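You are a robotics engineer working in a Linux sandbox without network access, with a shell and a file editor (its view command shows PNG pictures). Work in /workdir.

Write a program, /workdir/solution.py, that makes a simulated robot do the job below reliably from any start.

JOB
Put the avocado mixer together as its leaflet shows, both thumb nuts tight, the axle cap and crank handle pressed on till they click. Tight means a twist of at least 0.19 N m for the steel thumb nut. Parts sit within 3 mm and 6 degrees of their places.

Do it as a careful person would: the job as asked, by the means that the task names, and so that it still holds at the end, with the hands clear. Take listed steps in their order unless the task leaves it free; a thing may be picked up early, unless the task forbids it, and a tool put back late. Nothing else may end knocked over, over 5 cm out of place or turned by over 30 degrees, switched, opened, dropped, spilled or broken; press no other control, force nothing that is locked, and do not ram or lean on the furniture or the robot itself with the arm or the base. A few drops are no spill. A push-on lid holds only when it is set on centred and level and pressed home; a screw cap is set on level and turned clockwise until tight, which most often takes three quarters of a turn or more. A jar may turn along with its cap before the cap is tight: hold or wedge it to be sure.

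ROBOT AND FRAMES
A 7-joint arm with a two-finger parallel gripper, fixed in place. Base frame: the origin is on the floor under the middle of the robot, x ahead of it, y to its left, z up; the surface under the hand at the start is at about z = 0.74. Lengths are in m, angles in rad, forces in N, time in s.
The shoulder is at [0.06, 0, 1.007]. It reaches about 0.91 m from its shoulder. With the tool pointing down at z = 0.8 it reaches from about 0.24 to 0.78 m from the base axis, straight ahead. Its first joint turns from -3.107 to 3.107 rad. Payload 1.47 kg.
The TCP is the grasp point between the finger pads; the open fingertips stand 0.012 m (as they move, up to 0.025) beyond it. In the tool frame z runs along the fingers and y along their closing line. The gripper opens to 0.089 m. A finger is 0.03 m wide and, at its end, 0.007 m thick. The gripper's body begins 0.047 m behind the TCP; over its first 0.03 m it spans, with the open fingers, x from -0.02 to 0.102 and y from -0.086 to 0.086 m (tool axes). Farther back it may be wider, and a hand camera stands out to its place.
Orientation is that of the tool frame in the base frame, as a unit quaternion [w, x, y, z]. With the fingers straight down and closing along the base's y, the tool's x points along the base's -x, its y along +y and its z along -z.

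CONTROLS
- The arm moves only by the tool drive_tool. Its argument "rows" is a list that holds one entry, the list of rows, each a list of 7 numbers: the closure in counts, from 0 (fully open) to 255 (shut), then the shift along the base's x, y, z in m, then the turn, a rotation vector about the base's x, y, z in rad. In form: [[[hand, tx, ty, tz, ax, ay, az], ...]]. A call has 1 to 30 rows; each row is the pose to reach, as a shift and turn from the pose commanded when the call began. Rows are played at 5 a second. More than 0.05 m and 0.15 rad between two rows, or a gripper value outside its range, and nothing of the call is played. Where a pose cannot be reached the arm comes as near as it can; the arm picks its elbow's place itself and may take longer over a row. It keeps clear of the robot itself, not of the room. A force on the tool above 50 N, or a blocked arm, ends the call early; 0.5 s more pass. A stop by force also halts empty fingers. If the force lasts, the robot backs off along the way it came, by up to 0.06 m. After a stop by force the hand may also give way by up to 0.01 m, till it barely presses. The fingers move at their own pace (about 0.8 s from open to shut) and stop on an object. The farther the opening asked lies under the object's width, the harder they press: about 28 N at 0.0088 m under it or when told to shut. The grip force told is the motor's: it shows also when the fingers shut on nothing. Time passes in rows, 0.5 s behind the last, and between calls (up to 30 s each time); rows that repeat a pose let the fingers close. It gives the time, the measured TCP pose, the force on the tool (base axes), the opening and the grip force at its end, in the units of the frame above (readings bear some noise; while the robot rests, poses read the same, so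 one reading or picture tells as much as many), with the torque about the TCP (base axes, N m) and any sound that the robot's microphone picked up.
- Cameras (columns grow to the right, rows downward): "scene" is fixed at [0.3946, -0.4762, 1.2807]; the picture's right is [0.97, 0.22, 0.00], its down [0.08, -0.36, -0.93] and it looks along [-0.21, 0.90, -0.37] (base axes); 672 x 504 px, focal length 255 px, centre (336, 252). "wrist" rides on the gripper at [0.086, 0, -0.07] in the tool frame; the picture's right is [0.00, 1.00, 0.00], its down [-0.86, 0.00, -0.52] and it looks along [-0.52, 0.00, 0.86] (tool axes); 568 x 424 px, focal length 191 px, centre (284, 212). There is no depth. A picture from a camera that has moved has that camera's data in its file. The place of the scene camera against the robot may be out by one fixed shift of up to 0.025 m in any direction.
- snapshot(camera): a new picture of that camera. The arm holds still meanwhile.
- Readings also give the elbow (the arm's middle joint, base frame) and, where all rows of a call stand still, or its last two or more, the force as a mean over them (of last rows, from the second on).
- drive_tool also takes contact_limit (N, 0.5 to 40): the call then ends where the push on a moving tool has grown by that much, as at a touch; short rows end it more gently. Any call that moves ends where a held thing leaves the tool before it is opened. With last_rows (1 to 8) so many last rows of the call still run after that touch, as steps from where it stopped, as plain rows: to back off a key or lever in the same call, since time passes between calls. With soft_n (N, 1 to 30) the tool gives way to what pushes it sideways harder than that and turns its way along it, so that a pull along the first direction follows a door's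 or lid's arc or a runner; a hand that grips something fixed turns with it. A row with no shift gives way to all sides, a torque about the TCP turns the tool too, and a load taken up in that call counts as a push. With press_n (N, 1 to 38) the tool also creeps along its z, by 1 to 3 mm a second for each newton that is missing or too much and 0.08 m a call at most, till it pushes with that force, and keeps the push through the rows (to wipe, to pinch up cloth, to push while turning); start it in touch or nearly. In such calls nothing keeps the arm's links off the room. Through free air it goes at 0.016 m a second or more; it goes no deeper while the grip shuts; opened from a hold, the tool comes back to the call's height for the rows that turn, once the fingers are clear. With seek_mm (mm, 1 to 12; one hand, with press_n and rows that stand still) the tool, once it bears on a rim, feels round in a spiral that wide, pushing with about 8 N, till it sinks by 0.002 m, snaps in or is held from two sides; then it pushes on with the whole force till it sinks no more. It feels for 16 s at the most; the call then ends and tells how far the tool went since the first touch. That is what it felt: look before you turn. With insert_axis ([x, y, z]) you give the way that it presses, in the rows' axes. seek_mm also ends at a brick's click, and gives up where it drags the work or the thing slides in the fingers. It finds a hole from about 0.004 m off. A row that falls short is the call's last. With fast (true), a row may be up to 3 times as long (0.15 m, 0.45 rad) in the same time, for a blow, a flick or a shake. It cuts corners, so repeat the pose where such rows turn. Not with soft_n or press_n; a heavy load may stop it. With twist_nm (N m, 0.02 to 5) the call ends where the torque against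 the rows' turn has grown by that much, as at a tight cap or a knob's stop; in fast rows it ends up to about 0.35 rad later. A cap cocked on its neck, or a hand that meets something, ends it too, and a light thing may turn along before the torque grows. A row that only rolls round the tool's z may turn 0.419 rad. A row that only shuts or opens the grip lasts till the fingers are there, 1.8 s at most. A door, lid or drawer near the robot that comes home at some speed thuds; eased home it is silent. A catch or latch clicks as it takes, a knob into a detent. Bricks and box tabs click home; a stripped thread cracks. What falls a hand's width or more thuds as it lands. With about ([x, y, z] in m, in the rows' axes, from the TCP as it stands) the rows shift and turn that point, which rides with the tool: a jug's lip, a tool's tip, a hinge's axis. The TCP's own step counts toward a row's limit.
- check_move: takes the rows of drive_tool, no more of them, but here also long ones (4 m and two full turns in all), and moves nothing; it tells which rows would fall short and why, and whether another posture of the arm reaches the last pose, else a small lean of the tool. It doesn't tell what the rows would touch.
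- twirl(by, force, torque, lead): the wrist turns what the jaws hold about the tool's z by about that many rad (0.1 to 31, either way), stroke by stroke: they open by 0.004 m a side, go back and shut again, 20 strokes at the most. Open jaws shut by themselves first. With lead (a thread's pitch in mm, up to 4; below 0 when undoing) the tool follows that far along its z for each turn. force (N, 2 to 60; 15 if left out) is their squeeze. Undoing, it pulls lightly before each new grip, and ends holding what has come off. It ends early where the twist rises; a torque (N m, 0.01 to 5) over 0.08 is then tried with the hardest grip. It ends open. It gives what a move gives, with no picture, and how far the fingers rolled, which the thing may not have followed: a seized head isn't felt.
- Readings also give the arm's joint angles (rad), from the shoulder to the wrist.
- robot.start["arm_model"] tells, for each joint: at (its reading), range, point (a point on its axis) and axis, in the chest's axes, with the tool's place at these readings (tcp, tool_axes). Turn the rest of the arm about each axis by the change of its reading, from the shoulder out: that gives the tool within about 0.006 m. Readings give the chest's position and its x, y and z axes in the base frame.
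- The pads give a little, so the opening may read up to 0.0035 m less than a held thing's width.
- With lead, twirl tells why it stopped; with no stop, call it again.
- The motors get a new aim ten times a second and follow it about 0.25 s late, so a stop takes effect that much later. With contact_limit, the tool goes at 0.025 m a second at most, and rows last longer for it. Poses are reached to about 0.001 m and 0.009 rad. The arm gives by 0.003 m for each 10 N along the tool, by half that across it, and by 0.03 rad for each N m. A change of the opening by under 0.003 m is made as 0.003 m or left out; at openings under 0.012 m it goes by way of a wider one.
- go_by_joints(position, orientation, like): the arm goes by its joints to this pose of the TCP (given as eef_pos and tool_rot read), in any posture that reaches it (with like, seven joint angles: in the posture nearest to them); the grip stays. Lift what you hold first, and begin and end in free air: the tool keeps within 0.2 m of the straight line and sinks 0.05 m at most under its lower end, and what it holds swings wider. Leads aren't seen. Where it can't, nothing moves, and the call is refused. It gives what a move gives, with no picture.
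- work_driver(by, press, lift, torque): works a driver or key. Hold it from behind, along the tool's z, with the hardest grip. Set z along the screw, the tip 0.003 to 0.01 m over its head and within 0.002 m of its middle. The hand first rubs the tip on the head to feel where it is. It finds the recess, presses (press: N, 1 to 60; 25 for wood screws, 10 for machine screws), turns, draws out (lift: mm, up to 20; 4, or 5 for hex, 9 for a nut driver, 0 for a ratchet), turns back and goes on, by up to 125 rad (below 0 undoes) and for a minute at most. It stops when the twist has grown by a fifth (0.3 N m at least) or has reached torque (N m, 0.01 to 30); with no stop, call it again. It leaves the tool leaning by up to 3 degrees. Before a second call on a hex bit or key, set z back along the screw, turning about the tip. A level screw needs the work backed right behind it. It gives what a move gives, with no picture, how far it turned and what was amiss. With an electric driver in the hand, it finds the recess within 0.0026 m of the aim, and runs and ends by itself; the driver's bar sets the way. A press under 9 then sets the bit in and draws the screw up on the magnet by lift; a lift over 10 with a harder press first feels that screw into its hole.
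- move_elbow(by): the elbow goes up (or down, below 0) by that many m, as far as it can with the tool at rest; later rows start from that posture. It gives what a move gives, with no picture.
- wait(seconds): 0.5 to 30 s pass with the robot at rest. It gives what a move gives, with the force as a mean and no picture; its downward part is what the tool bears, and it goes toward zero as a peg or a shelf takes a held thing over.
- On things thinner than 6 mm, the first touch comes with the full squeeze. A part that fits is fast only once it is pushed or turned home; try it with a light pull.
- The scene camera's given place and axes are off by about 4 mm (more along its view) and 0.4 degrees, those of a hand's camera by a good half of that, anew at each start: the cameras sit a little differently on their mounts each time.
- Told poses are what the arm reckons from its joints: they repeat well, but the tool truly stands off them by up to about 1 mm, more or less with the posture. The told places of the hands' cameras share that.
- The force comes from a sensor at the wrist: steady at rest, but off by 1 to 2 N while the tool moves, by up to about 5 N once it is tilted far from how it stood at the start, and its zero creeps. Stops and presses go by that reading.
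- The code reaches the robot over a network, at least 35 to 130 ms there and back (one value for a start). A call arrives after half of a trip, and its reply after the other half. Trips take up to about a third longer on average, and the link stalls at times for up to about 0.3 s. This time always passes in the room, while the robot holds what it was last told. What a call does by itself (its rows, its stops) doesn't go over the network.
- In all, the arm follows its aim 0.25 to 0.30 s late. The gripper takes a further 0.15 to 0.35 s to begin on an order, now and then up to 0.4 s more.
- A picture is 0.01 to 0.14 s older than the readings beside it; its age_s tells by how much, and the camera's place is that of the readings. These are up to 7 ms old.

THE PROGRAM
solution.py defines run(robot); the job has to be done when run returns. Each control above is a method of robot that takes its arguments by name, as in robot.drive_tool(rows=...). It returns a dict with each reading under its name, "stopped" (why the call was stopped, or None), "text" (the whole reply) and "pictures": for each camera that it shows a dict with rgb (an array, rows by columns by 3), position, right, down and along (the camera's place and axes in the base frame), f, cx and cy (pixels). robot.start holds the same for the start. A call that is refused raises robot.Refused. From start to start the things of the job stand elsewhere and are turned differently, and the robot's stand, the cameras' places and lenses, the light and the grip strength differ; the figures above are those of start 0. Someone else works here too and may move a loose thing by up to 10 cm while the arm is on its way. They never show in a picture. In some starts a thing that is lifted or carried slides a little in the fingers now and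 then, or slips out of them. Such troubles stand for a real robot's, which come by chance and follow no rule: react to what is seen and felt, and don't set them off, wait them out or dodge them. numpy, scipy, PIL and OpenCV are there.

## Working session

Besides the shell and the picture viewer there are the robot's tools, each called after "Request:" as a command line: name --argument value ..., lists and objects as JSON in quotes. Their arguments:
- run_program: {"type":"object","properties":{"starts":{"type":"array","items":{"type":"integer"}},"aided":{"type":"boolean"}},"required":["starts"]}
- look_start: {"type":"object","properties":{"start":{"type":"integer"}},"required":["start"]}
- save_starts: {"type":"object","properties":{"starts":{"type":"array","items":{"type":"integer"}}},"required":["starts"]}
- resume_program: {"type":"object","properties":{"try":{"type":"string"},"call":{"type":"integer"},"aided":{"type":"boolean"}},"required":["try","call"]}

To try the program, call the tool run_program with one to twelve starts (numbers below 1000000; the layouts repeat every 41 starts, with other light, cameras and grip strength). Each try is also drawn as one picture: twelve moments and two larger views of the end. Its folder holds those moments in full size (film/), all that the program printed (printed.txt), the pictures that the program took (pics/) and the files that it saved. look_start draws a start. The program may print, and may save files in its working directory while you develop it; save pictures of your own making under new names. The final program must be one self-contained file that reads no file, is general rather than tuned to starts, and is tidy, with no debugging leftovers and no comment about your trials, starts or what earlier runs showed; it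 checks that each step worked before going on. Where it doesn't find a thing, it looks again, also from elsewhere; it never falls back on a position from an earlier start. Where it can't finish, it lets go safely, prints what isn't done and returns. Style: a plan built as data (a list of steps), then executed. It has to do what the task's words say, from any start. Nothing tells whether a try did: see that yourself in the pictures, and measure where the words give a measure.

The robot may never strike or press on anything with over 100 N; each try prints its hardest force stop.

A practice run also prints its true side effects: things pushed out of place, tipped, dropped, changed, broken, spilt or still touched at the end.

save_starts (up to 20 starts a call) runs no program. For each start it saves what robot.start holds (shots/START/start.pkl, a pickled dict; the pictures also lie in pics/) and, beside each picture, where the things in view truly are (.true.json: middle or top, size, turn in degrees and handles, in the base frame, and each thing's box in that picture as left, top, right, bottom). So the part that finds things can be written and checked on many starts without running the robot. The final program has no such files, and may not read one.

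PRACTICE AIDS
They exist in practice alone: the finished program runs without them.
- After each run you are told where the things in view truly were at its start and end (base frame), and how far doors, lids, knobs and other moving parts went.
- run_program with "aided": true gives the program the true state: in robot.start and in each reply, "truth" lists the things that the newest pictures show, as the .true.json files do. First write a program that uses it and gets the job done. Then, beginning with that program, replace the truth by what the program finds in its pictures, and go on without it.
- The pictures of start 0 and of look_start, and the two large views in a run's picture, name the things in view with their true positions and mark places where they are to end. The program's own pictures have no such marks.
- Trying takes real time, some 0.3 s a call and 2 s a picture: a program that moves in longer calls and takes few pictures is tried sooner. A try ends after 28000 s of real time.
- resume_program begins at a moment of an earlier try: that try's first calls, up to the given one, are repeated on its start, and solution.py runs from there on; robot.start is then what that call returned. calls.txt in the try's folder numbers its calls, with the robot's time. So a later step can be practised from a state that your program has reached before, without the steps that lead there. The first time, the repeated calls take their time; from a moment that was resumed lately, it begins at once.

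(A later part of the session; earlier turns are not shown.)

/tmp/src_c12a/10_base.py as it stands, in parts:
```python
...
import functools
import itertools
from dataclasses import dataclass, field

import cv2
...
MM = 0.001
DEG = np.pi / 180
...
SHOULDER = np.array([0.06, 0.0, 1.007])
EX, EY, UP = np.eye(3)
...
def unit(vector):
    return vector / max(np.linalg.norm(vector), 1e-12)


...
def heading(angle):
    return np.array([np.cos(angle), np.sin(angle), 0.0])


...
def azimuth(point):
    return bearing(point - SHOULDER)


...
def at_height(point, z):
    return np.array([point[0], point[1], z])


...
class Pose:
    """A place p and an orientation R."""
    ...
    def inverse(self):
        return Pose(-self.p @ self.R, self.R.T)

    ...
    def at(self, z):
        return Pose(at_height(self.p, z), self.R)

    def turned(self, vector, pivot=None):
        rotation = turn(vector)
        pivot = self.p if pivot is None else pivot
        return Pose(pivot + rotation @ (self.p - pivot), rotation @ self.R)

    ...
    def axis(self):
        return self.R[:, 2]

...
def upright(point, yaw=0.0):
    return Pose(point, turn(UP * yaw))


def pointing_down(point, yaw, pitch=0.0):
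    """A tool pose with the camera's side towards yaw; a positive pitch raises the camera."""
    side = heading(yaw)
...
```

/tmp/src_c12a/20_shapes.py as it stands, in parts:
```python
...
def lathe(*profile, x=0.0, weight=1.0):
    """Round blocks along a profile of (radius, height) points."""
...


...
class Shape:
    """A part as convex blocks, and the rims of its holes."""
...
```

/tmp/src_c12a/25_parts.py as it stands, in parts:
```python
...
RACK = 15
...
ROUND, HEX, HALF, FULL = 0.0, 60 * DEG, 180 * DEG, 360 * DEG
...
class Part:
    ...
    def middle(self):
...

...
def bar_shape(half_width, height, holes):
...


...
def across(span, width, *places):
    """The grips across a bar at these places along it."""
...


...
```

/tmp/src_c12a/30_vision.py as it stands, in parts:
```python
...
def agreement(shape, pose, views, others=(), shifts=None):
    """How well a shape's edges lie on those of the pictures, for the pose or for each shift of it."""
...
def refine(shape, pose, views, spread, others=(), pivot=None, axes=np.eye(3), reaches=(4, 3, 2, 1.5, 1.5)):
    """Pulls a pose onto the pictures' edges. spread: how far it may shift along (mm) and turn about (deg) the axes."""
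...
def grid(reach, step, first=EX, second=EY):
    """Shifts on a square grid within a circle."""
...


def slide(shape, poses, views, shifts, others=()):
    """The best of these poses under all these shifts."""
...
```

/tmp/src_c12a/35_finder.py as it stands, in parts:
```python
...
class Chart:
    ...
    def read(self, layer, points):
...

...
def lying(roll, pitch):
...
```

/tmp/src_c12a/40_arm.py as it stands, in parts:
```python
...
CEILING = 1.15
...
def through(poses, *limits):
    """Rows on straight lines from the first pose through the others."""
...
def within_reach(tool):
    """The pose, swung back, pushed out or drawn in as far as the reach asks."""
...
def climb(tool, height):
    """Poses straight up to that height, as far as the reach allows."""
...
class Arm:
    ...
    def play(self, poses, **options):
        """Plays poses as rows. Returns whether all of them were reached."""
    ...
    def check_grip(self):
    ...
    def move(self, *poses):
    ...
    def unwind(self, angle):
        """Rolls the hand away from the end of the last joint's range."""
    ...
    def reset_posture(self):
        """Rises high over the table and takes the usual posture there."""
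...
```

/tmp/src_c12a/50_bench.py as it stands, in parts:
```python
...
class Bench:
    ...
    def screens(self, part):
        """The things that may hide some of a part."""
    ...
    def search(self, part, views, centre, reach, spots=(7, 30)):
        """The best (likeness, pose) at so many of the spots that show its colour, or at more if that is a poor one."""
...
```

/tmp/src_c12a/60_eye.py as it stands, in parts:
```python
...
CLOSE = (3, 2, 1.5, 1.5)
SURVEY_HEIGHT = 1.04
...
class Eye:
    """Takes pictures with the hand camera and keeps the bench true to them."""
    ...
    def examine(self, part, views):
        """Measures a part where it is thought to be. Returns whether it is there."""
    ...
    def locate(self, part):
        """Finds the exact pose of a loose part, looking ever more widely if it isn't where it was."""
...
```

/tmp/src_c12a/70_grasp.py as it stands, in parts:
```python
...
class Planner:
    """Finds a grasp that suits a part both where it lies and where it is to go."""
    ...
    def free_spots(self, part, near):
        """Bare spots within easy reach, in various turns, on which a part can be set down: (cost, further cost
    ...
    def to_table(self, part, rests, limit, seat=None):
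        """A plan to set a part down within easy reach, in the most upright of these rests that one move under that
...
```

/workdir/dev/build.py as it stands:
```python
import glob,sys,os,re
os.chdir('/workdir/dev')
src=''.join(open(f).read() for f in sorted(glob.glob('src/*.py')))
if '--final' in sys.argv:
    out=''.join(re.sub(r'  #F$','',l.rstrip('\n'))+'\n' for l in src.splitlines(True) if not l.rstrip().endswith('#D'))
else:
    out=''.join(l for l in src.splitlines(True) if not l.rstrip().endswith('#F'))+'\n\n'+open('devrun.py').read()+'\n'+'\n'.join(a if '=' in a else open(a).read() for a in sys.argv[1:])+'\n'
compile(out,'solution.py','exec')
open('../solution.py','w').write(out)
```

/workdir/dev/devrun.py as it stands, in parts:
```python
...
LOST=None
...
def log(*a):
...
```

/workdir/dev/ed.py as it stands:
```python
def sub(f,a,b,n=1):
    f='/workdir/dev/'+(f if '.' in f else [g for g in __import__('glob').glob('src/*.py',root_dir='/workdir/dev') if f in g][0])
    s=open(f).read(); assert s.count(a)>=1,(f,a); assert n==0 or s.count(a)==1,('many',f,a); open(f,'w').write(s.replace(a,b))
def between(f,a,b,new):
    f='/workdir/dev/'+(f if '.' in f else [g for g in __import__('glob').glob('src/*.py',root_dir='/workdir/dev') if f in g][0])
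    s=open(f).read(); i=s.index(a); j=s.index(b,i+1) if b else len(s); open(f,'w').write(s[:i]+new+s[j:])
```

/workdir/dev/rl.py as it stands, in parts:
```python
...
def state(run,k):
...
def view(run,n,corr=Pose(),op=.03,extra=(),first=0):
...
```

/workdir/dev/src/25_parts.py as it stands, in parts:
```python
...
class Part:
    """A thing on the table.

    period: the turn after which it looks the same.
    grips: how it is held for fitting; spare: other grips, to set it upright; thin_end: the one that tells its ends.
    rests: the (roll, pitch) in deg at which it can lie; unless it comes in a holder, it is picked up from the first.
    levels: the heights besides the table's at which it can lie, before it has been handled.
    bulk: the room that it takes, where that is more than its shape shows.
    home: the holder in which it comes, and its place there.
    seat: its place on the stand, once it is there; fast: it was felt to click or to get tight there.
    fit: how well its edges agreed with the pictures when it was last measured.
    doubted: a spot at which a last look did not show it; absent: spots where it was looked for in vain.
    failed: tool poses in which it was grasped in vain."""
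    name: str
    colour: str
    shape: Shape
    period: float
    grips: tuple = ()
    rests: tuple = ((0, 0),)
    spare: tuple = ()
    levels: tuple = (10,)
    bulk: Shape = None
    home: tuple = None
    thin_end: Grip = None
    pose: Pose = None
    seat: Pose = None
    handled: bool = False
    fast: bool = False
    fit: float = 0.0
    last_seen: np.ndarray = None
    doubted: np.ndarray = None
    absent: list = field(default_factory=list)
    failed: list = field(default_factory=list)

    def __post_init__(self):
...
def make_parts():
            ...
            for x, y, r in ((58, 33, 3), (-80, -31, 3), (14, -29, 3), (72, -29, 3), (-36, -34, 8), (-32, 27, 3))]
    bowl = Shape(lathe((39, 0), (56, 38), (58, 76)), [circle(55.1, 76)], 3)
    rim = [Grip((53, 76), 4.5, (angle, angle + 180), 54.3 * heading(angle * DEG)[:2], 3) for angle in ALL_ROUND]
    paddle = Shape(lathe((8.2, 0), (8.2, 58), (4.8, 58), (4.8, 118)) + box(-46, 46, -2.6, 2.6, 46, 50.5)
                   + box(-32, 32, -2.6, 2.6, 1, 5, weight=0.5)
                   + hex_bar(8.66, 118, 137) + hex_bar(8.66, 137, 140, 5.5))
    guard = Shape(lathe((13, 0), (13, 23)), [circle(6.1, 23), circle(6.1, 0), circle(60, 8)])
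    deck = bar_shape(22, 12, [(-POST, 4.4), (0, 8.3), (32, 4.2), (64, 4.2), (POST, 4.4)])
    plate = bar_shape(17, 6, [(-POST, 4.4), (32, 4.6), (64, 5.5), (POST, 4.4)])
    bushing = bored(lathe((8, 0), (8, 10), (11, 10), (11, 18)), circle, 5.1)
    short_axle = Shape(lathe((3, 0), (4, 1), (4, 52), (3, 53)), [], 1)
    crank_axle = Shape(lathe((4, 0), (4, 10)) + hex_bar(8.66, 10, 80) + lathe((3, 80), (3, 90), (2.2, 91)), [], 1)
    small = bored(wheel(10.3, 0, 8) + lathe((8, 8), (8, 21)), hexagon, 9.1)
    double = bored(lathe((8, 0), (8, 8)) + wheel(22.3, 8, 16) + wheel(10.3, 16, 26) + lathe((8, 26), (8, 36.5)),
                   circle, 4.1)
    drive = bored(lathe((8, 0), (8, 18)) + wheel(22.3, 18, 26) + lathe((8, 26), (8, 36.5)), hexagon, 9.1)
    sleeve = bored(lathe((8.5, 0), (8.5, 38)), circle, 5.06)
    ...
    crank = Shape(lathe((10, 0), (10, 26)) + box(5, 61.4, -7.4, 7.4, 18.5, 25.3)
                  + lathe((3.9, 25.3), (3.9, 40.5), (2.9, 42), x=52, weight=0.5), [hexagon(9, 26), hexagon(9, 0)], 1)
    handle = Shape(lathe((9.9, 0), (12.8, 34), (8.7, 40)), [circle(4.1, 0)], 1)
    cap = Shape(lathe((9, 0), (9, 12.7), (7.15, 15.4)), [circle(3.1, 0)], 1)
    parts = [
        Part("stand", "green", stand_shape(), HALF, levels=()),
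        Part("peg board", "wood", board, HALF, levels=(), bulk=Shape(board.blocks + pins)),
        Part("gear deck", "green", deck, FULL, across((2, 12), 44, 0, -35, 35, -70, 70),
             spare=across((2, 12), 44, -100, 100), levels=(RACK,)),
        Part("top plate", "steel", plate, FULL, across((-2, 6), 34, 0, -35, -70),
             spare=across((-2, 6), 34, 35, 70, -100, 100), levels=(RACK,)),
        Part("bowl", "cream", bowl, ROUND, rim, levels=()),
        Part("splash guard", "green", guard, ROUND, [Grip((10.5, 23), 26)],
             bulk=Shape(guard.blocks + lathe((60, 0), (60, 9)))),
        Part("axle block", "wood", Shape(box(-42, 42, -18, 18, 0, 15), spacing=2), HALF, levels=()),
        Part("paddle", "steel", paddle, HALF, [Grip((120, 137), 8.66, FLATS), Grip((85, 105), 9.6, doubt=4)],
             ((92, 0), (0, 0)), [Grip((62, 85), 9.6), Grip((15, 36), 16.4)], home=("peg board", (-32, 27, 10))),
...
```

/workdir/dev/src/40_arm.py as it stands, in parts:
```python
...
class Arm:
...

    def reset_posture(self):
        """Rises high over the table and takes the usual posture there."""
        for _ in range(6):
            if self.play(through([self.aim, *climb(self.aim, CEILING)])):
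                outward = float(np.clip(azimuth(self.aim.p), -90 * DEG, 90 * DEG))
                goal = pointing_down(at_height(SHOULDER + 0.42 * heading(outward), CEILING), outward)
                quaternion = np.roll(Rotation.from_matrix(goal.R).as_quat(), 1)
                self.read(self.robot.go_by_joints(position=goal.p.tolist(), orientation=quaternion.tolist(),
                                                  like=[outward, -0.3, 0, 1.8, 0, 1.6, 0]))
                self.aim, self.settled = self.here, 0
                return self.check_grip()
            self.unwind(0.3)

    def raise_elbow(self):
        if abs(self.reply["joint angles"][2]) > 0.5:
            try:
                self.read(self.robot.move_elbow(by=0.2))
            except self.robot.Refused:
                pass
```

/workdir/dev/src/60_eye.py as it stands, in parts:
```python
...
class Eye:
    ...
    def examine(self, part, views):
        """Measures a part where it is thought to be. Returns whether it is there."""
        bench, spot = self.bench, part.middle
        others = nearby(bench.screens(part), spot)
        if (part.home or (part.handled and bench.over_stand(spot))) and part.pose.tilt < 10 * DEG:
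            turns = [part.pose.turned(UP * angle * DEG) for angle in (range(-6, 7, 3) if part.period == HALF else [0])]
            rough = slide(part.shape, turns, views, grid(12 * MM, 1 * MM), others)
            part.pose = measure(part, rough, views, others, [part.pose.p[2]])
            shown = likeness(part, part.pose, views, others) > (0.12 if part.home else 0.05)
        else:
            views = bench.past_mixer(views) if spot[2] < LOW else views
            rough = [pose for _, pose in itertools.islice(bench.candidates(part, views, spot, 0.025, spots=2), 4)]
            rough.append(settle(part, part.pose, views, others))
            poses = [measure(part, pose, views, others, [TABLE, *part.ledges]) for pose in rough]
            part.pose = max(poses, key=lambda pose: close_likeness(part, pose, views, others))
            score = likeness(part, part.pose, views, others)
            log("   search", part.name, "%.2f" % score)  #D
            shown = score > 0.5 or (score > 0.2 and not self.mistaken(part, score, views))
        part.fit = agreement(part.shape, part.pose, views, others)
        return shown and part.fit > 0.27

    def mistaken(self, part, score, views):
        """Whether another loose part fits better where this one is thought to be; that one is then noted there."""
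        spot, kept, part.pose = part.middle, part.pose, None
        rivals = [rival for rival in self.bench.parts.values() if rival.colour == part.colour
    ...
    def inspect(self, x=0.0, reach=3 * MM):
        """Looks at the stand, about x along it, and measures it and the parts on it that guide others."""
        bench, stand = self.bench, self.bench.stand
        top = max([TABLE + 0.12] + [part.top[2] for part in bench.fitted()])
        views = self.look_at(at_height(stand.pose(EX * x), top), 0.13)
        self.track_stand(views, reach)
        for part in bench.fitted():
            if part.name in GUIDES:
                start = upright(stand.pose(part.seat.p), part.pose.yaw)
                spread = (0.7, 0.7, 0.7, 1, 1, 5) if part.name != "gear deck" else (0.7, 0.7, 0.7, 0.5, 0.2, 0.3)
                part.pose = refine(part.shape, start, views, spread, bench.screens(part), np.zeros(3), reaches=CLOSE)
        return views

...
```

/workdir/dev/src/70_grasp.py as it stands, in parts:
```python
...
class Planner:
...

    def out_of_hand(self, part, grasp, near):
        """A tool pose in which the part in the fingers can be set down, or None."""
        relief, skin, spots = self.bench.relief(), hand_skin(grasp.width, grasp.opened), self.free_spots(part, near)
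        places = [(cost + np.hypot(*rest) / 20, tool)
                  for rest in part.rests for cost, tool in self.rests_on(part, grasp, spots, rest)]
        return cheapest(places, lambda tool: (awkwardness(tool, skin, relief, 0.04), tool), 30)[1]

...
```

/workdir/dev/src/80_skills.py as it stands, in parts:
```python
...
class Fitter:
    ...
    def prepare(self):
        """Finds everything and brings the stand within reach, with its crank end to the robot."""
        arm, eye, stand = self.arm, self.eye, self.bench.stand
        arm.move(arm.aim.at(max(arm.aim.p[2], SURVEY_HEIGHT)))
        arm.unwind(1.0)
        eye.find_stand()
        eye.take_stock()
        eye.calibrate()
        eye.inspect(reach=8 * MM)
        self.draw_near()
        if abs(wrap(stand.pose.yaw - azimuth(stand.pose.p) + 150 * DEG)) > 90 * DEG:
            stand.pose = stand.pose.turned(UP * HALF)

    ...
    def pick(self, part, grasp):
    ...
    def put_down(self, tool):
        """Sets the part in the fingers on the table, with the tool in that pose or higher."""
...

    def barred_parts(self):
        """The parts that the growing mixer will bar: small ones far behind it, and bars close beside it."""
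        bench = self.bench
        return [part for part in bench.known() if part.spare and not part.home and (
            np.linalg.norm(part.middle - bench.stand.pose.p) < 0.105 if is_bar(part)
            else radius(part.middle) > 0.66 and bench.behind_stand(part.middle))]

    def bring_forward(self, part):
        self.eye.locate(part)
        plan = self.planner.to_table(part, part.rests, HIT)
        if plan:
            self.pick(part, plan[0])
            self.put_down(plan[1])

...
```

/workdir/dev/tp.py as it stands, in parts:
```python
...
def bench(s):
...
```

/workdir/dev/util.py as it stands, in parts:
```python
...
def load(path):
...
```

```bash
cd /workdir/dev; sed -n '/== 3 gear deck/,/nowhere/p' ../runs/050_start87/log.txt | grep -v -E "twist|press|plan|there\?|search|not at|out of reach" | cut -c1-110 | sed -n '1,44p'; echo ------90; sed -n '/== 15 crank arm/,/does not go on/p' ../runs/050_start90/log.txt | grep -v -E "twist|plan|there\?|search|out of reach|stand " | cut -c1-110 | awk '!/press/ || ++n%4==1' | head -52
```

```text
== 3 gear deck call 192 t=359 cpu=40
   located c196 p42 [0.412 0.231 0.761] r 0.42 fit 0.64 
   picked w 44.0 [ 0.  -0.  -0.2] [-0.   0.2 -0.6]
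     >> 202 stopped in row 11: the held thing left the tool; the commanded pose is now the measured one
  TROUBLE it slipped out of the fingers
   stand jump 0.2 fit 0.53
   seated? 0.11 0.13 [-0.3 -2.   3. ] [ 0.2 -0.9 14.8] tilt 1.3
   seat c208 p45  stand 
   located c216 p49 [0.359 0.354 0.761] r 0.46 fit 0.57 
   picked w 44.3 [-0.5  0.  -0.2] [ 0.4  0.4 -0.4]
   hold 0.55 0.38 [-0.  0.  3.] [0. 0. 0.] 
   in hand c223 p51 
   stand stayed? 0.54 of 0.53
   gap -0.3 [-0.4 -0.1] [-0.7 -1.3  2.2] 
   stand jump 0.4 fit 0.50
   seated? 0.56 0.56 [-0.1 -0.3 -0.6] [-0.1 -0.3 -0.6] tilt 0.6
   seat c232 p53  stand 
== 4 bushing call 232 t=430 cpu=45
pulls 5 []
   located c236 p55 [0.324 0.114 0.749] r 0.29 fit 0.69 
   picked w 22.0 [-0.4 -0.   0.4] [ 0.3  0.3 -1. ]
   hold 0.54 0.52 [-0. -0. -0.] [ 0. -3. -0.] 
   in hand c243 p57 
   stand stayed? 0.53 of 0.50
   gap 5.3 [-0.   0.1] [ 0.3 -0.1  0. ] 
   stand jump 0.3 fit 0.51
   seated? 0.71 0.69 [ 0.5 -0.3  0.4] [ 0.5 -0.3  0.7] tilt 0.8
   seat c265 p59  stand 
== 5 short axle call 265 t=484 cpu=47
   located c269 p61 [0.582 0.085 0.773] r 0.53 fit 0.58 
   picked w 8.1 [-0.4 -0.   0.5] [-0.2  0.5 -0.9]
   hold 0.44 0.45 [ 0.  0. -5.] [0. 0. 0.] 
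   in hand c276 p63 
   stand stayed? 0.55 of 0.51
   gap 9.9 [0.6 0.6] [ 0.  -0.2  0.8] 
   gap 6.3 [ 2.8 -1.5] [-0.3  0.2  0.2] 
   gap 2.1 [4.4 1.9] [ 0.4  0.2 -0.3] 
   gap -0.8 [4.7 2.6] [-1.2  0.5  5.4] 
   wiggle [ 0.4 -1.5]
   stand jump 0.2 fit 0.50
   hold 0.26 0.57 [-0. -0.  6.] [ -0. -20.   0.] 
   hold 0.31 0.52 [-0. -0.  6.] [ -0. -20.   0.] again
   in hand c333 p67 
   stand stayed? 0.55 of 0.50
------90
== 15 crank arm call 615 t=1079 cpu=97
   located c620 p129 [0.131 0.353 0.749] r 0.36 fit 0.50 
   picked w 71.6 [0.6 0.  0.2] [-0.   0.3 -0. ]
   located c633 p132 [0.313 0.534 0.749] r 0.59 fit 0.59 
   picked w 72.0 [ 0.3 -0.  -0.5] [-0.1  0.5  0.4]
   located c647 p135 [0.312 0.541 0.757] r 0.60 fit 0.51 
   picked w 20.0 [ 0.1 -0.  -0.2] [0.3 0.2 0. ]
   hold 0.49 0.49 [0. 0. 3.] [0. 0. 0.] 
   in hand c654 p137 
   gap 1.7 [0.1 0.2] [-0.  -0.4  0.5] 
   gap 0.9 [0.1 0.3] [-0.4 -0.4  0.5] 
   seated? 0.63 0.46 [-0.4  0.3 -0.2] [-0.4  0.   0.2] tilt 1.3
  TROUBLE it does not sit in its place
   seated? 0.47 0.43 [ 0.6  0.1 -1.1] [ 0.5 -0.1 -0.2] tilt 1.7
== 16 handle call 689 t=1214 cpu=110
   located c693 p143 [0.468 0.048 0.753] r 0.41 fit 0.56 
   picked w 40.0 [ 0.2  0.  -0.4] [-0.   0.1  0.1]
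   located c706 p146 [0.455 0.048 0.752] r 0.40 fit 0.60 
   picked w 25.6 [-0.2  0.  -0. ] [-0.1  0.4  0.3]
   located c720 p149 [0.452 0.048 0.76 ] r 0.40 fit 0.61 
   picked w 25.2 [-0.5 -0.   0.4] [-0.2  0.4 -0.2]
   hold 0.56 0.49 [ 0.  0. -0.] [-0. -3. -0.] 
   in hand c727 p151 
   gap 13.4 [-0.2  0.8] [0.1 0.8 1.9] 
   gap 13.0 [-0.4  1.1] [-0.5  0.8  3.7] 
   gap 12.9 [-0.2  1.2] [-0.4  0.2  2.8] 
   gap 12.7 [0.  1.6] [-0.6  0.4  3.6] 
   gap 12.6 [-0.1  1.9] [-0.4  0.4  3.4] 
     >> 781 the tool went since the first touch [-0.0022, 0.0039, -0.0053]
   seek 
   gap 6.5 [-4.2  6.5] [-0.1 -0.6  3.8] 
   press 14 gap -15.6 [-0.1 -0.2 -0. ] 
   press 14 gap -38.0 [-0.1 -0.4  0.1] 
   press 21 gap -44.0 [-3.4 -1.1 15. ] 
   press 35 gap -45.5 [-5.9 -1.9 30.3] 
  TROUBLE it did not click
   seated? 0.13 0.17 [-0.7 -0.4 -4.1] [-0.1  1.1 46.5] tilt 2.1
   located c827 p159 [0.527 0.187 0.751] r 0.50 fit 0.54 
   picked w 25.9 [ 0.2 -0.  -0.1] [-0.6 -0.1  0.5]
   located c844 p162 [0.457 0.049 0.76 ] r 0.40 fit 0.61 
   picked w 25.6 [ 0.8  0.  -0.2] [-0.4 -0.   0.2]
   hold 0.55 0.47 [0. 0. 0.] [-0. -3. -0.] 
   in hand c853 p164 
   gap -9.3 [-0.1 -0.3] [ 0.1 -0.  -0. ] 
   hold 0.57 0.51 [0. 0. 0.] [-0. -3. -0.] 
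   in hand c866 p167 
   gap -9.7 [0.2 0.4] [-0.3  0.4 -0. ] 
   hold 0.56 0.46 [ 0. -0. -0.] [ 0. -3. -0.] 
   in hand c879 p170 
   gap -8.9 [ 0.4 -0.1] [ 0.1 -0.1 -0.1] 
  TROUBLE it does not go on
```

```bash
cd /workdir/dev; grep -n -A14 "^def slide" src/30_vision.py; grep -n -A16 "^def agreement" src/30_vision.py; cat > q16.py <<'E'
from rl import *
run='050_start87'; B,c,s=state(run,4); d=B.parts['gear deck']
for pp in ((52,53),(58,59)):
    V=[view(run,n,c,.05) for n in pp]; o=B.screens(d)
    print(pp,[round(float(agreement(d.shape,p,V,o)),3) for p in (d.pose,d.pose.turned(UP*HALF))])
B,c,s=state(run,3); d=B.parts['gear deck']; d.handled=True; V=[view(run,n,c,.0) for n in (48,49)]
sc,d.pose=B.search(d,V,np.array([.359,.354,.761]),.03); eye=Eye.__new__(Eye); eye.bench=B; eye.examine(d,V)
print(d.middle.round(3),d.pose.yaw/DEG,d.pose.tilt/DEG,[round(float(agreement(d.shape,p,V,B.screens(d))),3) for p in (d.pose,d.pose.turned(d.pose.axis*HALF))])
run='050_start90'; B,c,s=state(run,16); k=B.parts['crank arm']; print('crank',k.pose.yaw/DEG)
for pp in ((138,139),(140,141),(165,166)):
    V=[view(run,n,c,.03) for n in pp]
    print(pp,[round(float(agreement(k.shape,upright(k.pose.p,a*DEG),V,B.screens(k))),2) for a in range(118,142,2)])
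E
python q16.py; python pv.py 050_start87 1 48 49 53
```

```text
200:def slide(shape, poses, views, shifts, others=()):
201-    """The best of these poses under all these shifts."""
202-    scores = np.array([agreement(shape, pose, views, others, shifts) for pose in poses])
203-    i, j = np.unravel_index(np.argmax(scores), scores.shape)
204-    return poses[i].shifted(shifts[j])
116:def agreement(shape, pose, views, others=(), shifts=None):
117-    """How well a shape's edges lie on those of the pictures, for the pose or for each shift of it."""
118-    moves = np.zeros((1, 3)) if shifts is None else shifts
119-    total, count = np.zeros(len(moves)), 1e-9
120-    for view in views:
121-        points, normals, weights = view.edges(shape, pose, others)
122-        if len(points):
123-            total += view.contrast(view.pixels(pose(points) + moves[:, None]), normals) @ weights
124-            count += weights.sum()
125-    return total[0] / count if shifts is None else total / count
126-
127-
128-def pulls(view, shape, pose, others, reach):
129-    """For each visible edge point: its place, the pixels it gains per metre, the pixels it lacks, and its weight."""
130-    points, normals, weights = view.edges(shape, pose, others)
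131-    world = pose(points)
132-    if not len(points):
(52, 53) [0.561, 0.557]
(58, 59) [0.452, 0.453]
   search gear deck 0.37
[0.359 0.354 0.761] 103.3390234753621 1.5344191370284065e-05 [0.569, 0.568]
crank 141.50434470209174
(138, 139) [0.28, 0.27, 0.26, 0.28, 0.29, 0.31, 0.35, 0.42, 0.53, 0.61, 0.5, 0.43]
(140, 141) [0.27, 0.28, 0.26, 0.25, 0.26, 0.26, 0.29, 0.38, 0.48, 0.61, 0.49, 0.39]
(165, 166) [0.36, 0.43, 0.55, 0.61, 0.45, 0.36, 0.31, 0.27, 0.3, 0.31, 0.29, 0.3]
```

View /tmp/a.png

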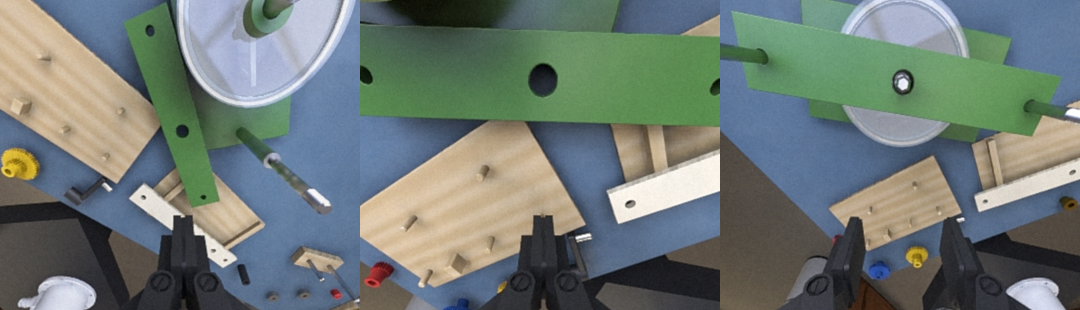

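```bash
cd /workdir/dev; cat > e_tmp.py <<'E'
from ed import *
sub('eye','''                start = upright(stand.pose(part.seat.p), part.pose.yaw)
                spread = (0.7, 0.7, 0.7, 1, 1, 5) if part.name != "gear deck" else (0.7, 0.7, 0.7, 0.5, 0.2, 0.3)
                part.pose = refine(part.shape, start, views, spread, bench.screens(part), np.zeros(3), reaches=CLOSE)
''','''                swings = np.arange(-60, 61, 1.5) * DEG if part.name == "crank arm" else [0]
                starts = [upright(stand.pose(part.seat.p), part.pose.yaw + swing) for swing in swings]
                start = slide(part.shape, starts, views, np.zeros((1, 3)), bench.screens(part))
                spread = (0.7, 0.7, 0.7, 1, 1, 5) if part.name != "gear deck" else (0.7, 0.7, 0.7, 0.5, 0.2, 0.3)
                part.pose = refine(part.shape, start, views, spread, bench.screens(part), np.zeros(3), reaches=CLOSE)
''')
between('arm','    def reset_posture','    def raise_elbow','''    def reset_posture(self):
        """Rises high over the table and takes the usual posture there, at the first place that allows it."""
        for _ in range(3):
            if self.play(through([self.aim, *climb(self.aim, CEILING)])):
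                break
            self.unwind(0.3)
        places = itertools.product((0, 0.5, -0.5, 1, -1), (0.42, 0.52, 0.34)) if self.here.p[2] > 1.03 else ()
        for swing, distance in places:
            outward = float(np.clip(azimuth(self.aim.p) + swing, -90 * DEG, 90 * DEG))
            goal = within_reach(pointing_down(at_height(SHOULDER + distance * heading(outward), CEILING), outward))
            quaternion = np.roll(Rotation.from_matrix(goal.R).as_quat(), 1)
            with suppress(self.robot.Refused):
                self.read(self.robot.go_by_joints(position=goal.p.tolist(), orientation=quaternion.tolist(),
                                                  like=[outward, -0.3, 0, 1.8, 0, 1.6, 0]))
                self.aim, self.settled = self.here, 0
                log("   NOTE reset", swing, distance, np.round(self.reply["joint angles"], 1))  #D
                return self.check_grip()

''')
sub('arm','''            try:
                self.read(self.robot.move_elbow(by=0.2))
            except self.robot.Refused:
                pass''','''            with suppress(self.robot.Refused):
                self.read(self.robot.move_elbow(by=0.2))''')
sub('skills','''        arm.move(arm.aim.at(max(arm.aim.p[2], SURVEY_HEIGHT)))
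''','''        if abs(arm.reply["joint angles"][2]) > 1.3:
            arm.reset_posture()
        arm.move(arm.aim.at(max(arm.aim.p[2], SURVEY_HEIGHT)))
''')
sub('base','import itertools\n','import itertools\nfrom contextlib import suppress\n')
E
python e_tmp.py; head -16 src/10_base.py
```

```text
"""Assembles the avocado mixer as its leaflet shows, guided by the hand camera and the wrist's force sensor."""
import copy
import functools
import itertools
from contextlib import suppress
from dataclasses import dataclass, field

import cv2
import numpy as np
from scipy.spatial.transform import Rotation

MM = 0.001
DEG = np.pi / 180
TABLE = 0.74
SHOULDER = np.array([0.06, 0.0, 1.007])
EX, EY, UP = np.eye(3)
```

Request:
save_starts --starts '[20,21,22,23,24,25,26,27,28,29,30,31,32,33,34,35,36,37,38,39]'

```text
shots/20: start.pkl, pics/000_scene.true.json, pics/000_wrist.true.json
shots/21: start.pkl, pics/000_scene.true.json, pics/000_wrist.true.json
shots/22: start.pkl, pics/000_scene.true.json, pics/000_wrist.true.json
shots/23: start.pkl, pics/000_scene.true.json, pics/000_wrist.true.json
shots/24: start.pkl, pics/000_scene.true.json, pics/000_wrist.true.json
shots/25: start.pkl, pics/000_scene.true.json, pics/000_wrist.true.json
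shots/26: start.pkl, pics/000_scene.true.json, pics/000_wrist.true.json
shots/27: start.pkl, pics/000_scene.true.json, pics/000_wrist.true.json
shots/28: start.pkl, pics/000_scene.true.json, pics/000_wrist.true.json
shots/29: start.pkl, pics/000_scene.true.json, pics/000_wrist.true.json
shots/30: start.pkl, pics/000_scene.true.json, pics/000_wrist.true.json
shots/31: start.pkl, pics/000_scene.true.json, pics/000_wrist.true.json
shots/32: start.pkl, pics/000_scene.true.json, pics/000_wrist.true.json
shots/33: start.pkl, pics/000_scene.true.json, pics/000_wrist.true.json
shots/34: start.pkl, pics/000_scene.true.json, pics/000_wrist.true.json
shots/35: start.pkl, pics/000_scene.true.json, pics/000_wrist.true.json
shots/36: start.pkl, pics/000_scene.true.json, pics/000_wrist.true.json
shots/37: start.pkl, pics/000_scene.true.json, pics/000_wrist.true.json
shots/38: start.pkl, pics/000_scene.true.json, pics/000_wrist.true.json
shots/39: start.pkl, pics/000_scene.true.json, pics/000_wrist.true.json
```

Request:
save_starts --starts '[500,501,502,503,504,505,506,507,508,509,510,511,512,513,514,515,516,517,518,519]'

```text
shots/500: start.pkl, pics/000_scene.true.json, pics/000_wrist.true.json
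shots/501: start.pkl, pics/000_scene.true.json, pics/000_wrist.true.json
shots/502: start.pkl, pics/000_scene.true.json, pics/000_wrist.true.json
shots/503: start.pkl, pics/000_scene.true.json, pics/000_wrist.true.json
shots/504: start.pkl, pics/000_scene.true.json, pics/000_wrist.true.json
shots/505: start.pkl, pics/000_scene.true.json, pics/000_wrist.true.json
shots/506: start.pkl, pics/000_scene.true.json, pics/000_wrist.true.json
shots/507: start.pkl, pics/000_scene.true.json, pics/000_wrist.true.json
shots/508: start.pkl, pics/000_scene.true.json, pics/000_wrist.true.json
shots/509: start.pkl, pics/000_scene.true.json, pics/000_wrist.true.json
shots/510: start.pkl, pics/000_scene.true.json, pics/000_wrist.true.json
shots/511: start.pkl, pics/000_scene.true.json, pics/000_wrist.true.json
shots/512: start.pkl, pics/000_scene.true.json, pics/000_wrist.true.json
shots/513: start.pkl, pics/000_scene.true.json, pics/000_wrist.true.json
shots/514: start.pkl, pics/000_scene.true.json, pics/000_wrist.true.json
shots/515: start.pkl, pics/000_scene.true.json, pics/000_wrist.true.json
shots/516: start.pkl, pics/000_scene.true.json, pics/000_wrist.true.json
shots/517: start.pkl, pics/000_scene.true.json, pics/000_wrist.true.json
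shots/518: start.pkl, pics/000_scene.true.json, pics/000_wrist.true.json
shots/519: start.pkl, pics/000_scene.true.json, pics/000_wrist.true.json
```

Request:
save_starts --starts '[520,521,522,523,524,525,526,527,528,529,530,531,532,533,534,535,536,537,538,539]'

```text
shots/520: start.pkl, pics/000_scene.true.json, pics/000_wrist.true.json
shots/521: start.pkl, pics/000_scene.true.json, pics/000_wrist.true.json
shots/522: start.pkl, pics/000_scene.true.json, pics/000_wrist.true.json
shots/523: start.pkl, pics/000_scene.true.json, pics/000_wrist.true.json
shots/524: start.pkl, pics/000_scene.true.json, pics/000_wrist.true.json
shots/525: start.pkl, pics/000_scene.true.json, pics/000_wrist.true.json
shots/526: start.pkl, pics/000_scene.true.json, pics/000_wrist.true.json
shots/527: start.pkl, pics/000_scene.true.json, pics/000_wrist.true.json
shots/528: start.pkl, pics/000_scene.true.json, pics/000_wrist.true.json
shots/529: start.pkl, pics/000_scene.true.json, pics/000_wrist.true.json
shots/530: start.pkl, pics/000_scene.true.json, pics/000_wrist.true.json
shots/531: start.pkl, pics/000_scene.true.json, pics/000_wrist.true.json
shots/532: start.pkl, pics/000_scene.true.json, pics/000_wrist.true.json
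shots/533: start.pkl, pics/000_scene.true.json, pics/000_wrist.true.json
shots/534: start.pkl, pics/000_scene.true.json, pics/000_wrist.true.json
shots/535: start.pkl, pics/000_scene.true.json, pics/000_wrist.true.json
shots/536: start.pkl, pics/000_scene.true.json, pics/000_wrist.true.json
shots/537: start.pkl, pics/000_scene.true.json, pics/000_wrist.true.json
shots/538: start.pkl, pics/000_scene.true.json, pics/000_wrist.true.json
shots/539: start.pkl, pics/000_scene.true.json, pics/000_wrist.true.json
```

```bash
cd /workdir/dev; python - <<'E'
import pickle,glob,numpy as np
for f in sorted(glob.glob('../shots/*/start.pkl'),key=lambda f:int(f.split('/')[2])):
    s=pickle.load(open(f,'rb')); j=s['joint angles']
    if abs(j[2])>1.0 or s['elbow'][2]<1.22 or s['eef_pos'][2]<.98: print(f.split('/')[2],np.round(s['eef_pos'],2),np.round(j,1),round(s['elbow'][2],2))
E
```

```text
0 [0.45 0.09 1.04] [ 1.6 -0.7 -1.   2.  -0.6  1.5 -2.4] 1.25
4 [0.46 0.04 1.01] [ 1.6 -0.8 -1.1  2.1 -0.7  1.5 -2.4] 1.23
5 [ 0.45 -0.1   1.02] [-1.8 -0.8  1.1  2.1  0.7  1.5  2.3] 1.22
8 [0.49 0.03 1.03] [ 1.6 -0.6 -1.2  2.  -0.6  1.4 -2.6] 1.25
9 [0.46 0.03 1.01] [ 1.6 -0.8 -1.1  2.1 -0.7  1.5 -2.5] 1.23
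13 [ 0.38 -0.11  1.07] [-1.6 -0.9  0.8  2.2  0.6  1.7  2.2] 1.22
14 [ 0.44 -0.13  1.06] [-1.8 -0.7  1.   2.   0.6  1.6  2.3] 1.24
18 [ 0.42 -0.    1.  ] [ 1.4 -0.9 -1.   2.2 -0.7  1.5 -2.5] 1.21
22 [ 0.46 -0.06  1.06] [-1.7 -0.8  1.   2.   0.7  1.6  2.4] 1.23
29 [ 0.45 -0.12  1.01] [-1.8 -0.8  1.1  2.1  0.7  1.5  2.2] 1.23
32 [0.46 0.09 1.  ] [ 1.6 -0.6 -1.1  2.1 -0.6  1.4 -2.4] 1.25
38 [0.44 0.13 0.99] [ 1.6 -0.6 -1.1  2.2 -0.6  1.3 -2.3] 1.26
83 [ 0.46 -0.02  1.02] [ 1.4  1.1 -2.1  2.1  0.9  1.7  2.3] 1.17
500 [ 0.44 -0.13  1.05] [-1.8 -0.7  1.1  2.   0.6  1.5  2.2] 1.24
501 [ 0.51 -0.01  1.  ] [ 1.6 -0.8 -1.3  2.  -0.8  1.5 -2.6] 1.22
502 [ 0.37 -0.02  1.09] [-1.5 -1.1  0.7  2.1  0.7  1.9  2.3] 1.19
503 [0.45 0.09 1.05] [ 1.6 -0.7 -1.   2.1 -0.5  1.5 -2.4] 1.26
506 [ 0.47 -0.04  1.04] [ 1.4 -0.7 -1.1  2.  -0.7  1.5 -2.7] 1.24
509 [ 0.46 -0.05  1.02] [-1.7 -0.9  1.1  2.1  0.8  1.6  2.4] 1.21
516 [ 0.45 -0.09  1.04] [-1.7 -0.8  1.1  2.   0.7  1.6  2.3] 1.23
520 [0.45 0.05 1.03] [ 1.5 -0.7 -1.   2.1 -0.6  1.5 -2.5] 1.24
521 [ 0.46 -0.08  1.01] [-1.7 -0.8  1.1  2.1  0.7  1.5  2.3] 1.22
525 [0.44 0.14 1.03] [ 1.6 -0.6 -1.   2.1 -0.5  1.4 -2.4] 1.26
529 [ 0.4  -0.02  1.08] [ 1.3 -0.9 -0.8  2.1 -0.6  1.7 -2.5] 1.22
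534 [ 0.46 -0.08  1.01] [-1.7 -0.9  1.1  2.1  0.8  1.5  2.3] 1.21
537 [ 0.45 -0.11  1.06] [-1.8 -0.8  1.   2.   0.6  1.6  2.3] 1.24
```

```bash
cd /workdir/dev; python - <<'E'
from ed import *
sub('skills','[2]) > 1.3:','[2]) > 1.5:')
E
sed -n '/^def circle/,/^def hexagon/p;/^class Shape/,/def distance/p' src/20_shapes.py; sed -n '/def edges/,/^def agreement/p' src/30_vision.py
```

```text
def circle(r, z, x=0.0, count=24):
    angles = np.arange(count) * 2 * np.pi / count
    return np.stack([x + r * np.cos(angles), r * np.sin(angles), np.full(count, z)], 1) * MM


def hexagon(across_flats, z):
class Shape:
    """A part as convex blocks, and the rims of its holes."""

    def __init__(self, blocks, rims=(), spacing=1.5):
        self.blocks, self.rims, self.spacing = blocks, list(rims), spacing * MM
        rings = [(rim, 1.5) for rim in rims]
        for block in blocks:
            for ring in (block.low, block.high):
                if not any(ring.shape == known.shape and np.allclose(ring, known) for known, _ in rings):
                    rings.append((ring, block.weight))
        self.lines = [(*along_ring(ring, self.spacing), weight) for ring, weight in rings]
        self.lines += [(*along_line(a, b, self.spacing), block.weight)
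                       for block in blocks if not block.round for a, b in zip(block.low, block.high)]
        self.corners = np.vstack([ring for block in blocks for ring in (block.low, block.high)])
        self.skin = np.vstack([self.corners] + [points[::3] for points, _, _ in self.lines])
        self.height = self.corners[:, 2].max()
        self.peak = self.corners[self.corners[:, 2] == self.height].mean(0)
        self.middle = (self.corners.min(0) + self.corners.max(0)) / 2
        self.size = np.linalg.norm(self.corners - self.middle, axis=1).max()
        self.tipping = np.arctan2(np.hypot(*blocks[0].low[:, :2].T).min(), self.middle[2])

    def hides(self, points, eye, margin):
        return np.any([block.hides(points, eye, margin) for block in self.blocks], 0)

    def distance(self, points):
    def edges(self, shape, pose, others=()):
        """A shape's visible edge points (its own frame), their normals in the picture and their weights."""
        points, tangents, weights = shape.edges(pose.inverse()(self.pose.p))
        if not len(points):
            return points, points[:, :2], weights
        world = pose(points)
        steps = self.pixels(world + 0.1 * MM * tangents @ pose.R.T) - self.pixels(world)
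        lengths = np.linalg.norm(steps, axis=1)
        weights = weights * np.minimum(1, lengths * shape.spacing / (0.1 * MM) / 1.5)
        seen = self.open_to(world, others) & (lengths > 1e-3)
        return points[seen], (steps[seen] / lengths[seen, None])[:, ::-1] * (1, -1), weights[seen]

    def contrast(self, pixels, normals):
        """How clearly an edge with these normals passes through these pixels, from 0 to 1."""
        along = normals[..., ::-1] * (1, -1)
        across, lengthwise = (np.linalg.norm(self.sample(pixels + step) - self.sample(pixels - step), axis=-1)
                              for step in (0.8 * normals, 0.8 * along))
        strength = np.maximum(across - lengthwise, 0)
        return strength / (strength + 18)

    def nearest_edges(self, pixels, normals, reach):
        """The distance along each normal to the likeliest edge, and how much it can be trusted."""
        offsets = np.arange(-reach - 1, reach + 1.01, 0.5)
        line = pixels[:, None] + offsets[:, None] * normals[:, None]
        along = 0.8 * (normals[:, ::-1] * (1, -1))[:, None]
        profile = (self.sample(line) + self.sample(line + along) + self.sample(line - along)) / 3
        slope = np.linalg.norm(profile[:, 2:] - profile[:, :-2], axis=-1)
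        before, middle, after = slope[:, :-2], slope[:, 1:-1], slope[:, 2:]
        worth = np.sqrt(middle) * np.exp(-0.5 * (offsets[2:-2] / (0.7 * reach)) ** 2)
        best = np.argmax(np.where((middle >= before) & (middle > after), worth, 0), 1)
        before, middle, after = (row[np.arange(len(best)), best] for row in (before, middle, after))
        peak = (middle >= before) & (middle > after)
        fine = 0.25 * (before - after) / np.minimum(before - 2 * middle + after, -1e-6)
        return offsets[2:-2][best] + fine.clip(-0.25, 0.25), peak * middle ** 2 / (middle ** 2 + 12 ** 2)


def agreement(shape, pose, views, others=(), shifts=None):
```

```bash
cd /workdir/dev; cat > e_tmp.py <<'E'
from ed import *
sub('parts','''    bulk: the room that it takes''','''    marks: the blind holes in its top face; face_down: the last look did not show them.
    bulk: the room that it takes''')
sub('parts','''    thin_end: Grip = None
''','''    thin_end: Grip = None
    marks: Shape = None
    face_down: bool = False
''')
sub('parts','''spare=across((2, 12), 44, -100, 100), levels=(RACK,)),''','''spare=across((2, 12), 44, -100, 100), levels=(RACK,), marks=blind_holes),''')
sub('parts','''    plate = bar_shape(17''','''    blind_holes = Shape([block for x in (32, 64) for block in lathe((4.2, 11.9), (4.2, 12), x=x)], spacing=1)
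    plate = bar_shape(17''')
sub('eye','''        part.fit = agreement(part.shape, part.pose, views, others)
        return shown and part.fit > 0.27
''','''        part.fit = agreement(part.shape, part.pose, views, others)
        if part.marks and part.handled:
            part.face_down = agreement(part.marks, part.pose, views, others, grid(1.5 * MM, 0.5 * MM)).max() < 0.25
            log("   marks %.2f" % agreement(part.marks, part.pose, views, others, grid(1.5 * MM, 0.5 * MM)).max())  #D
        return shown and part.fit > 0.27
''')
sub('grasp','''    def out_of_hand(''','''    def to_topple(self, part):
        """A plan to take a bar by one end and stand it on the other, so far past upright that it falls on its back."""
        spots, over = self.free_spots(part, part.middle), Pose(UP * part.shape.height, lying(180, 0))

        def places(grasp):
            foot = -np.sign(grasp.contact[0]) * part.shape.corners[:, 0].max() * EX
            tools = [(slope / 10, over.turned(np.cross(UP, unit(foot)) * slope * DEG, foot) @ grasp.tool)
                     for slope in (52, 62, 72)]
            return [(cost + steep, spot @ tool) for steep, tool in tools if tool.axis[2] < -0.25
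                    for cost, _, spot in spots]

        return self.plan(part, part.spare, (40, -40, 48, -48, 55, -55), places, 0.03, True)[1]

    def out_of_hand(''')
sub('skills','''    def barred_parts(self):''','''    def turn_over(self, part):
        """Topples a bar that lies face down, or else moves it to where there is more room for that."""
        topple = self.planner.to_topple(part)
        plan = topple or self.planner.to_table(part, part.rests, np.inf)
        if plan:
            self.pick(part, plan[0])
            self.put_down(plan[1])
        if topple:
            part.pose = None

    def barred_parts(self):''')
sub('skills','''            self.eye.locate(part)
            sure = not''','''            self.eye.locate(part)
            if part.face_down:
                self.turn_over(part)
                continue
            sure = not''')
E
python e_tmp.py; python build.py; cat > q17.py <<'E'
from rl import *
import re,tf; tf.log=log=lambda *a:None
out=[]
for run in ['050_start87']+[d.split('/')[-1] for d in sorted(glob.glob('/workdir/runs/048_*'))[:8]]:
    B,c,s=state(run,3); d=B.parts['gear deck']; L=open(f'/workdir/runs/{run}/log.txt').read().split('== 3 ')[1].split('== 4')[0]
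    for p,xyz in re.findall(r'located c\d+ p(\d+) \[([^\]]*)\]',L):
        V=[view(run,n,c,.0) for n in (int(p)-1,int(p))]; eye=Eye.__new__(Eye); eye.bench=B; d.handled=True
        sc,d.pose=B.search(d,V,np.array(xyz.split(),float),.03); eye.examine(d,V)
        out.append('%s:%.2f/%.2f'%(run[9:],*[agreement(d.marks,q,V,B.screens(d),grid(1.5*MM,.5*MM)).max() for q in (d.pose,d.pose.turned(UP*HALF))]))
print(*out)
rng=np.random.default_rng(0)
for run in ['050_start87']+[d.split('/')[-1] for d in sorted(glob.glob('/workdir/runs/048_*'))[:7]]:
    B,c,s=state(run,3); d=B.parts['gear deck']; P=Planner(B); sp=P.free_spots(d,d.middle); res=[]
    poses=[d.pose]+[sp[i][2] for i in rng.permutation(len(sp))[:3]]
    for d.pose in poses:
        pl=P.to_topple(d); res.append('-' if not pl else '%.0f/%.0f'%(180-pl[1].tilt/DEG,(pl[1]@pl[0].tool.inverse()).tilt/DEG))
    print(run,len(sp),*res,flush=True)
E
timeout 570 python q17.py 2>&1 | grep -v "^   "
```

```text
87:0.82/0.04 87:0.06/0.05 100:0.74/0.04 103:0.84/0.02 106:0.82/0.03 109:0.82/0.03 82:0.78/0.03 85:0.75/0.02 88:0.76/0.03 91:0.83/0.02
050_start87 52 73/128 - 73/128 -
048_start100 4 73/128 73/128 70/118 70/118
048_start103 38 73/128 70/118 - -
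048_start106 0 -
048_start109 39 73/128 68/108 73/128 70/118
048_start82 40 73/128 68/108 68/108 70/118
048_start85 22 70/118 - - 68/108
048_start88 15 73/128 - - 68/108
```

```bash
cd /workdir/dev; cat > e_tmp.py <<'E'
from ed import *
sub('grasp','''lying(180, 0))

        def places(grasp):
            foot''','''lying(180, 0))
        spots += [(6, 0, upright(part.pose.p, part.pose.yaw + spin)) for spin in (0, HALF)]

        def places(grasp):
            foot''')
sub('eye','''.max() < 0.25
            log("   marks''','''.max() < 0.2
            log("   marks''')
E
python e_tmp.py; python build.py 'LOST=("050_start87/state3.pkl",(.38,.34,.95))' STOP=6; sed -n 202,206p ../runs/050_start87/calls.txt | tr '\n' ';'; cp -r src /tmp/src_c12b
```

```text
202 377.1 s drive_tool;203 378.8 s wait;204 380.4 s drive_tool;205 381.5 s drive_tool;206 381.6 s snapshot;
```

Request:
resume_program --try "050_start87" --call 204

```text
start 87: the program ran to its end; ended at 3799 s after 1407 calls; force stops 0; side effects: none; picture: runs/055_start87/film.png
truly, at the start (base frame, m): mixer stand middle [0.504, 0.396, 0.831], turned -127.0 degrees; mixer bowl middle [0.486, 0.624, 0.778], turned -147.0 degrees; splash guard middle [0.579, 0.246, 0.751], turned 39.0 degrees; mashing paddle middle [0.22, 0.442, 0.82], turned -45.0 degrees; gear deck middle [0.413, 0.231, 0.761], turned -50.0 degrees; top plate middle [0.356, 0.183, 0.758], turned -50.0 degrees; short axle middle [0.582, 0.084, 0.772], turned -24.0 degrees; crank axle middle [0.626, 0.064, 0.791], turned -24.0 degrees; brass bushing middle [0.324, 0.114, 0.749], turned 69.0 degrees; small gear middle [0.119, 0.489, 0.75], turned 92.0 degrees; double gear middle [0.127, 0.326, 0.758], turned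 -118.0 degrees; drive gear middle [0.068, 0.391, 0.758], turned 10.0 degrees; spacer sleeve middle [0.816, 0.133, 0.759], turned 176.0 degrees; spacer sleeve middle [0.458, 0.058, 0.759], turned 102.0 degrees; crank arm middle [0.208, 0.274, 0.749], turned 34.0 degrees; steel thumb nut middle [0.607, -0.044, 0.747], turned -173.0 degrees
truly, at the end (base frame, m): mixer stand middle [0.422, 0.442, 0.831], turned -83.0 degrees; mixer bowl middle [0.422, 0.443, 0.788], turned -68.0 degrees; splash guard middle [0.422, 0.443, 0.831], turned 61.0 degrees; mashing paddle middle [0.422, 0.443, 0.824], turned -83.0 degrees; gear deck middle [0.422, 0.442, 0.858], turned -83.0 degrees; top plate middle [0.356, 0.183, 0.758], turned -50.0 degrees; short axle middle [0.433, 0.419, 0.868], turned -39.0 degrees; crank axle middle [0.626, 0.064, 0.791], turned -24.0 degrees; brass bushing middle [0.422, 0.442, 0.863], turned 76.0 degrees; small gear middle [0.119, 0.489, 0.75], turned 92.0 degrees; double gear middle [0.127, 0.326, 0.758], turned -118.0 degrees; drive gear middle [0.068, 0.391, 0.758], turned 10.0 degrees; spacer sleeve middle [0.816, 0.133, 0.759], turned 176.0 degrees; spacer sleeve middle [0.458, 0.058, 0.759], turned 102.0 degrees; crank arm middle [0.208, 0.274, 0.749], turned 34.0 degrees; steel thumb nut middle [0.607, -0.044, 0.747], turned -173.0 degrees
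[gear deck c265]   TROUBLE there is no way to take it to its place
[gear deck c315]   TROUBLE it slipped out of the fingers
[gear deck c353]   TROUBLE it slipped out of the fingers
[short axle c518]   TROUBLE it does not sit in its place
[short axle c605]   TROUBLE it is nowhere to be seen
[short axle c700]   TROUBLE it is nowhere to be seen
[short axle c791]   TROUBLE it is nowhere to be seen
[short axle c900]   TROUBLE there is no way to take it to its place
[short axle c992]   TROUBLE it is nowhere to be seen
[short axle c1087]   TROUBLE it is nowhere to be seen
[short axle c1163]   TROUBLE there is no way to take it to its place
[short axle c1273]   TROUBLE there is no way to take it to its place
[short axle c1388]   TROUBLE there is no way to take it to its place
[short axle c1499]   TROUBLE there is no way to take it to its place
[short axle c1595]   TROUBLE it is nowhere to be seen
t=3799 calls=1599 cpu=1699 mem=393M
Stopped at the short axle: it is nowhere to be seen. Not fitted: short axle, crank axle, small gear, double gear, drive gear, first sleeve, second sleeve, top plate, first nut, second nut, crank arm, handle, cap.
```

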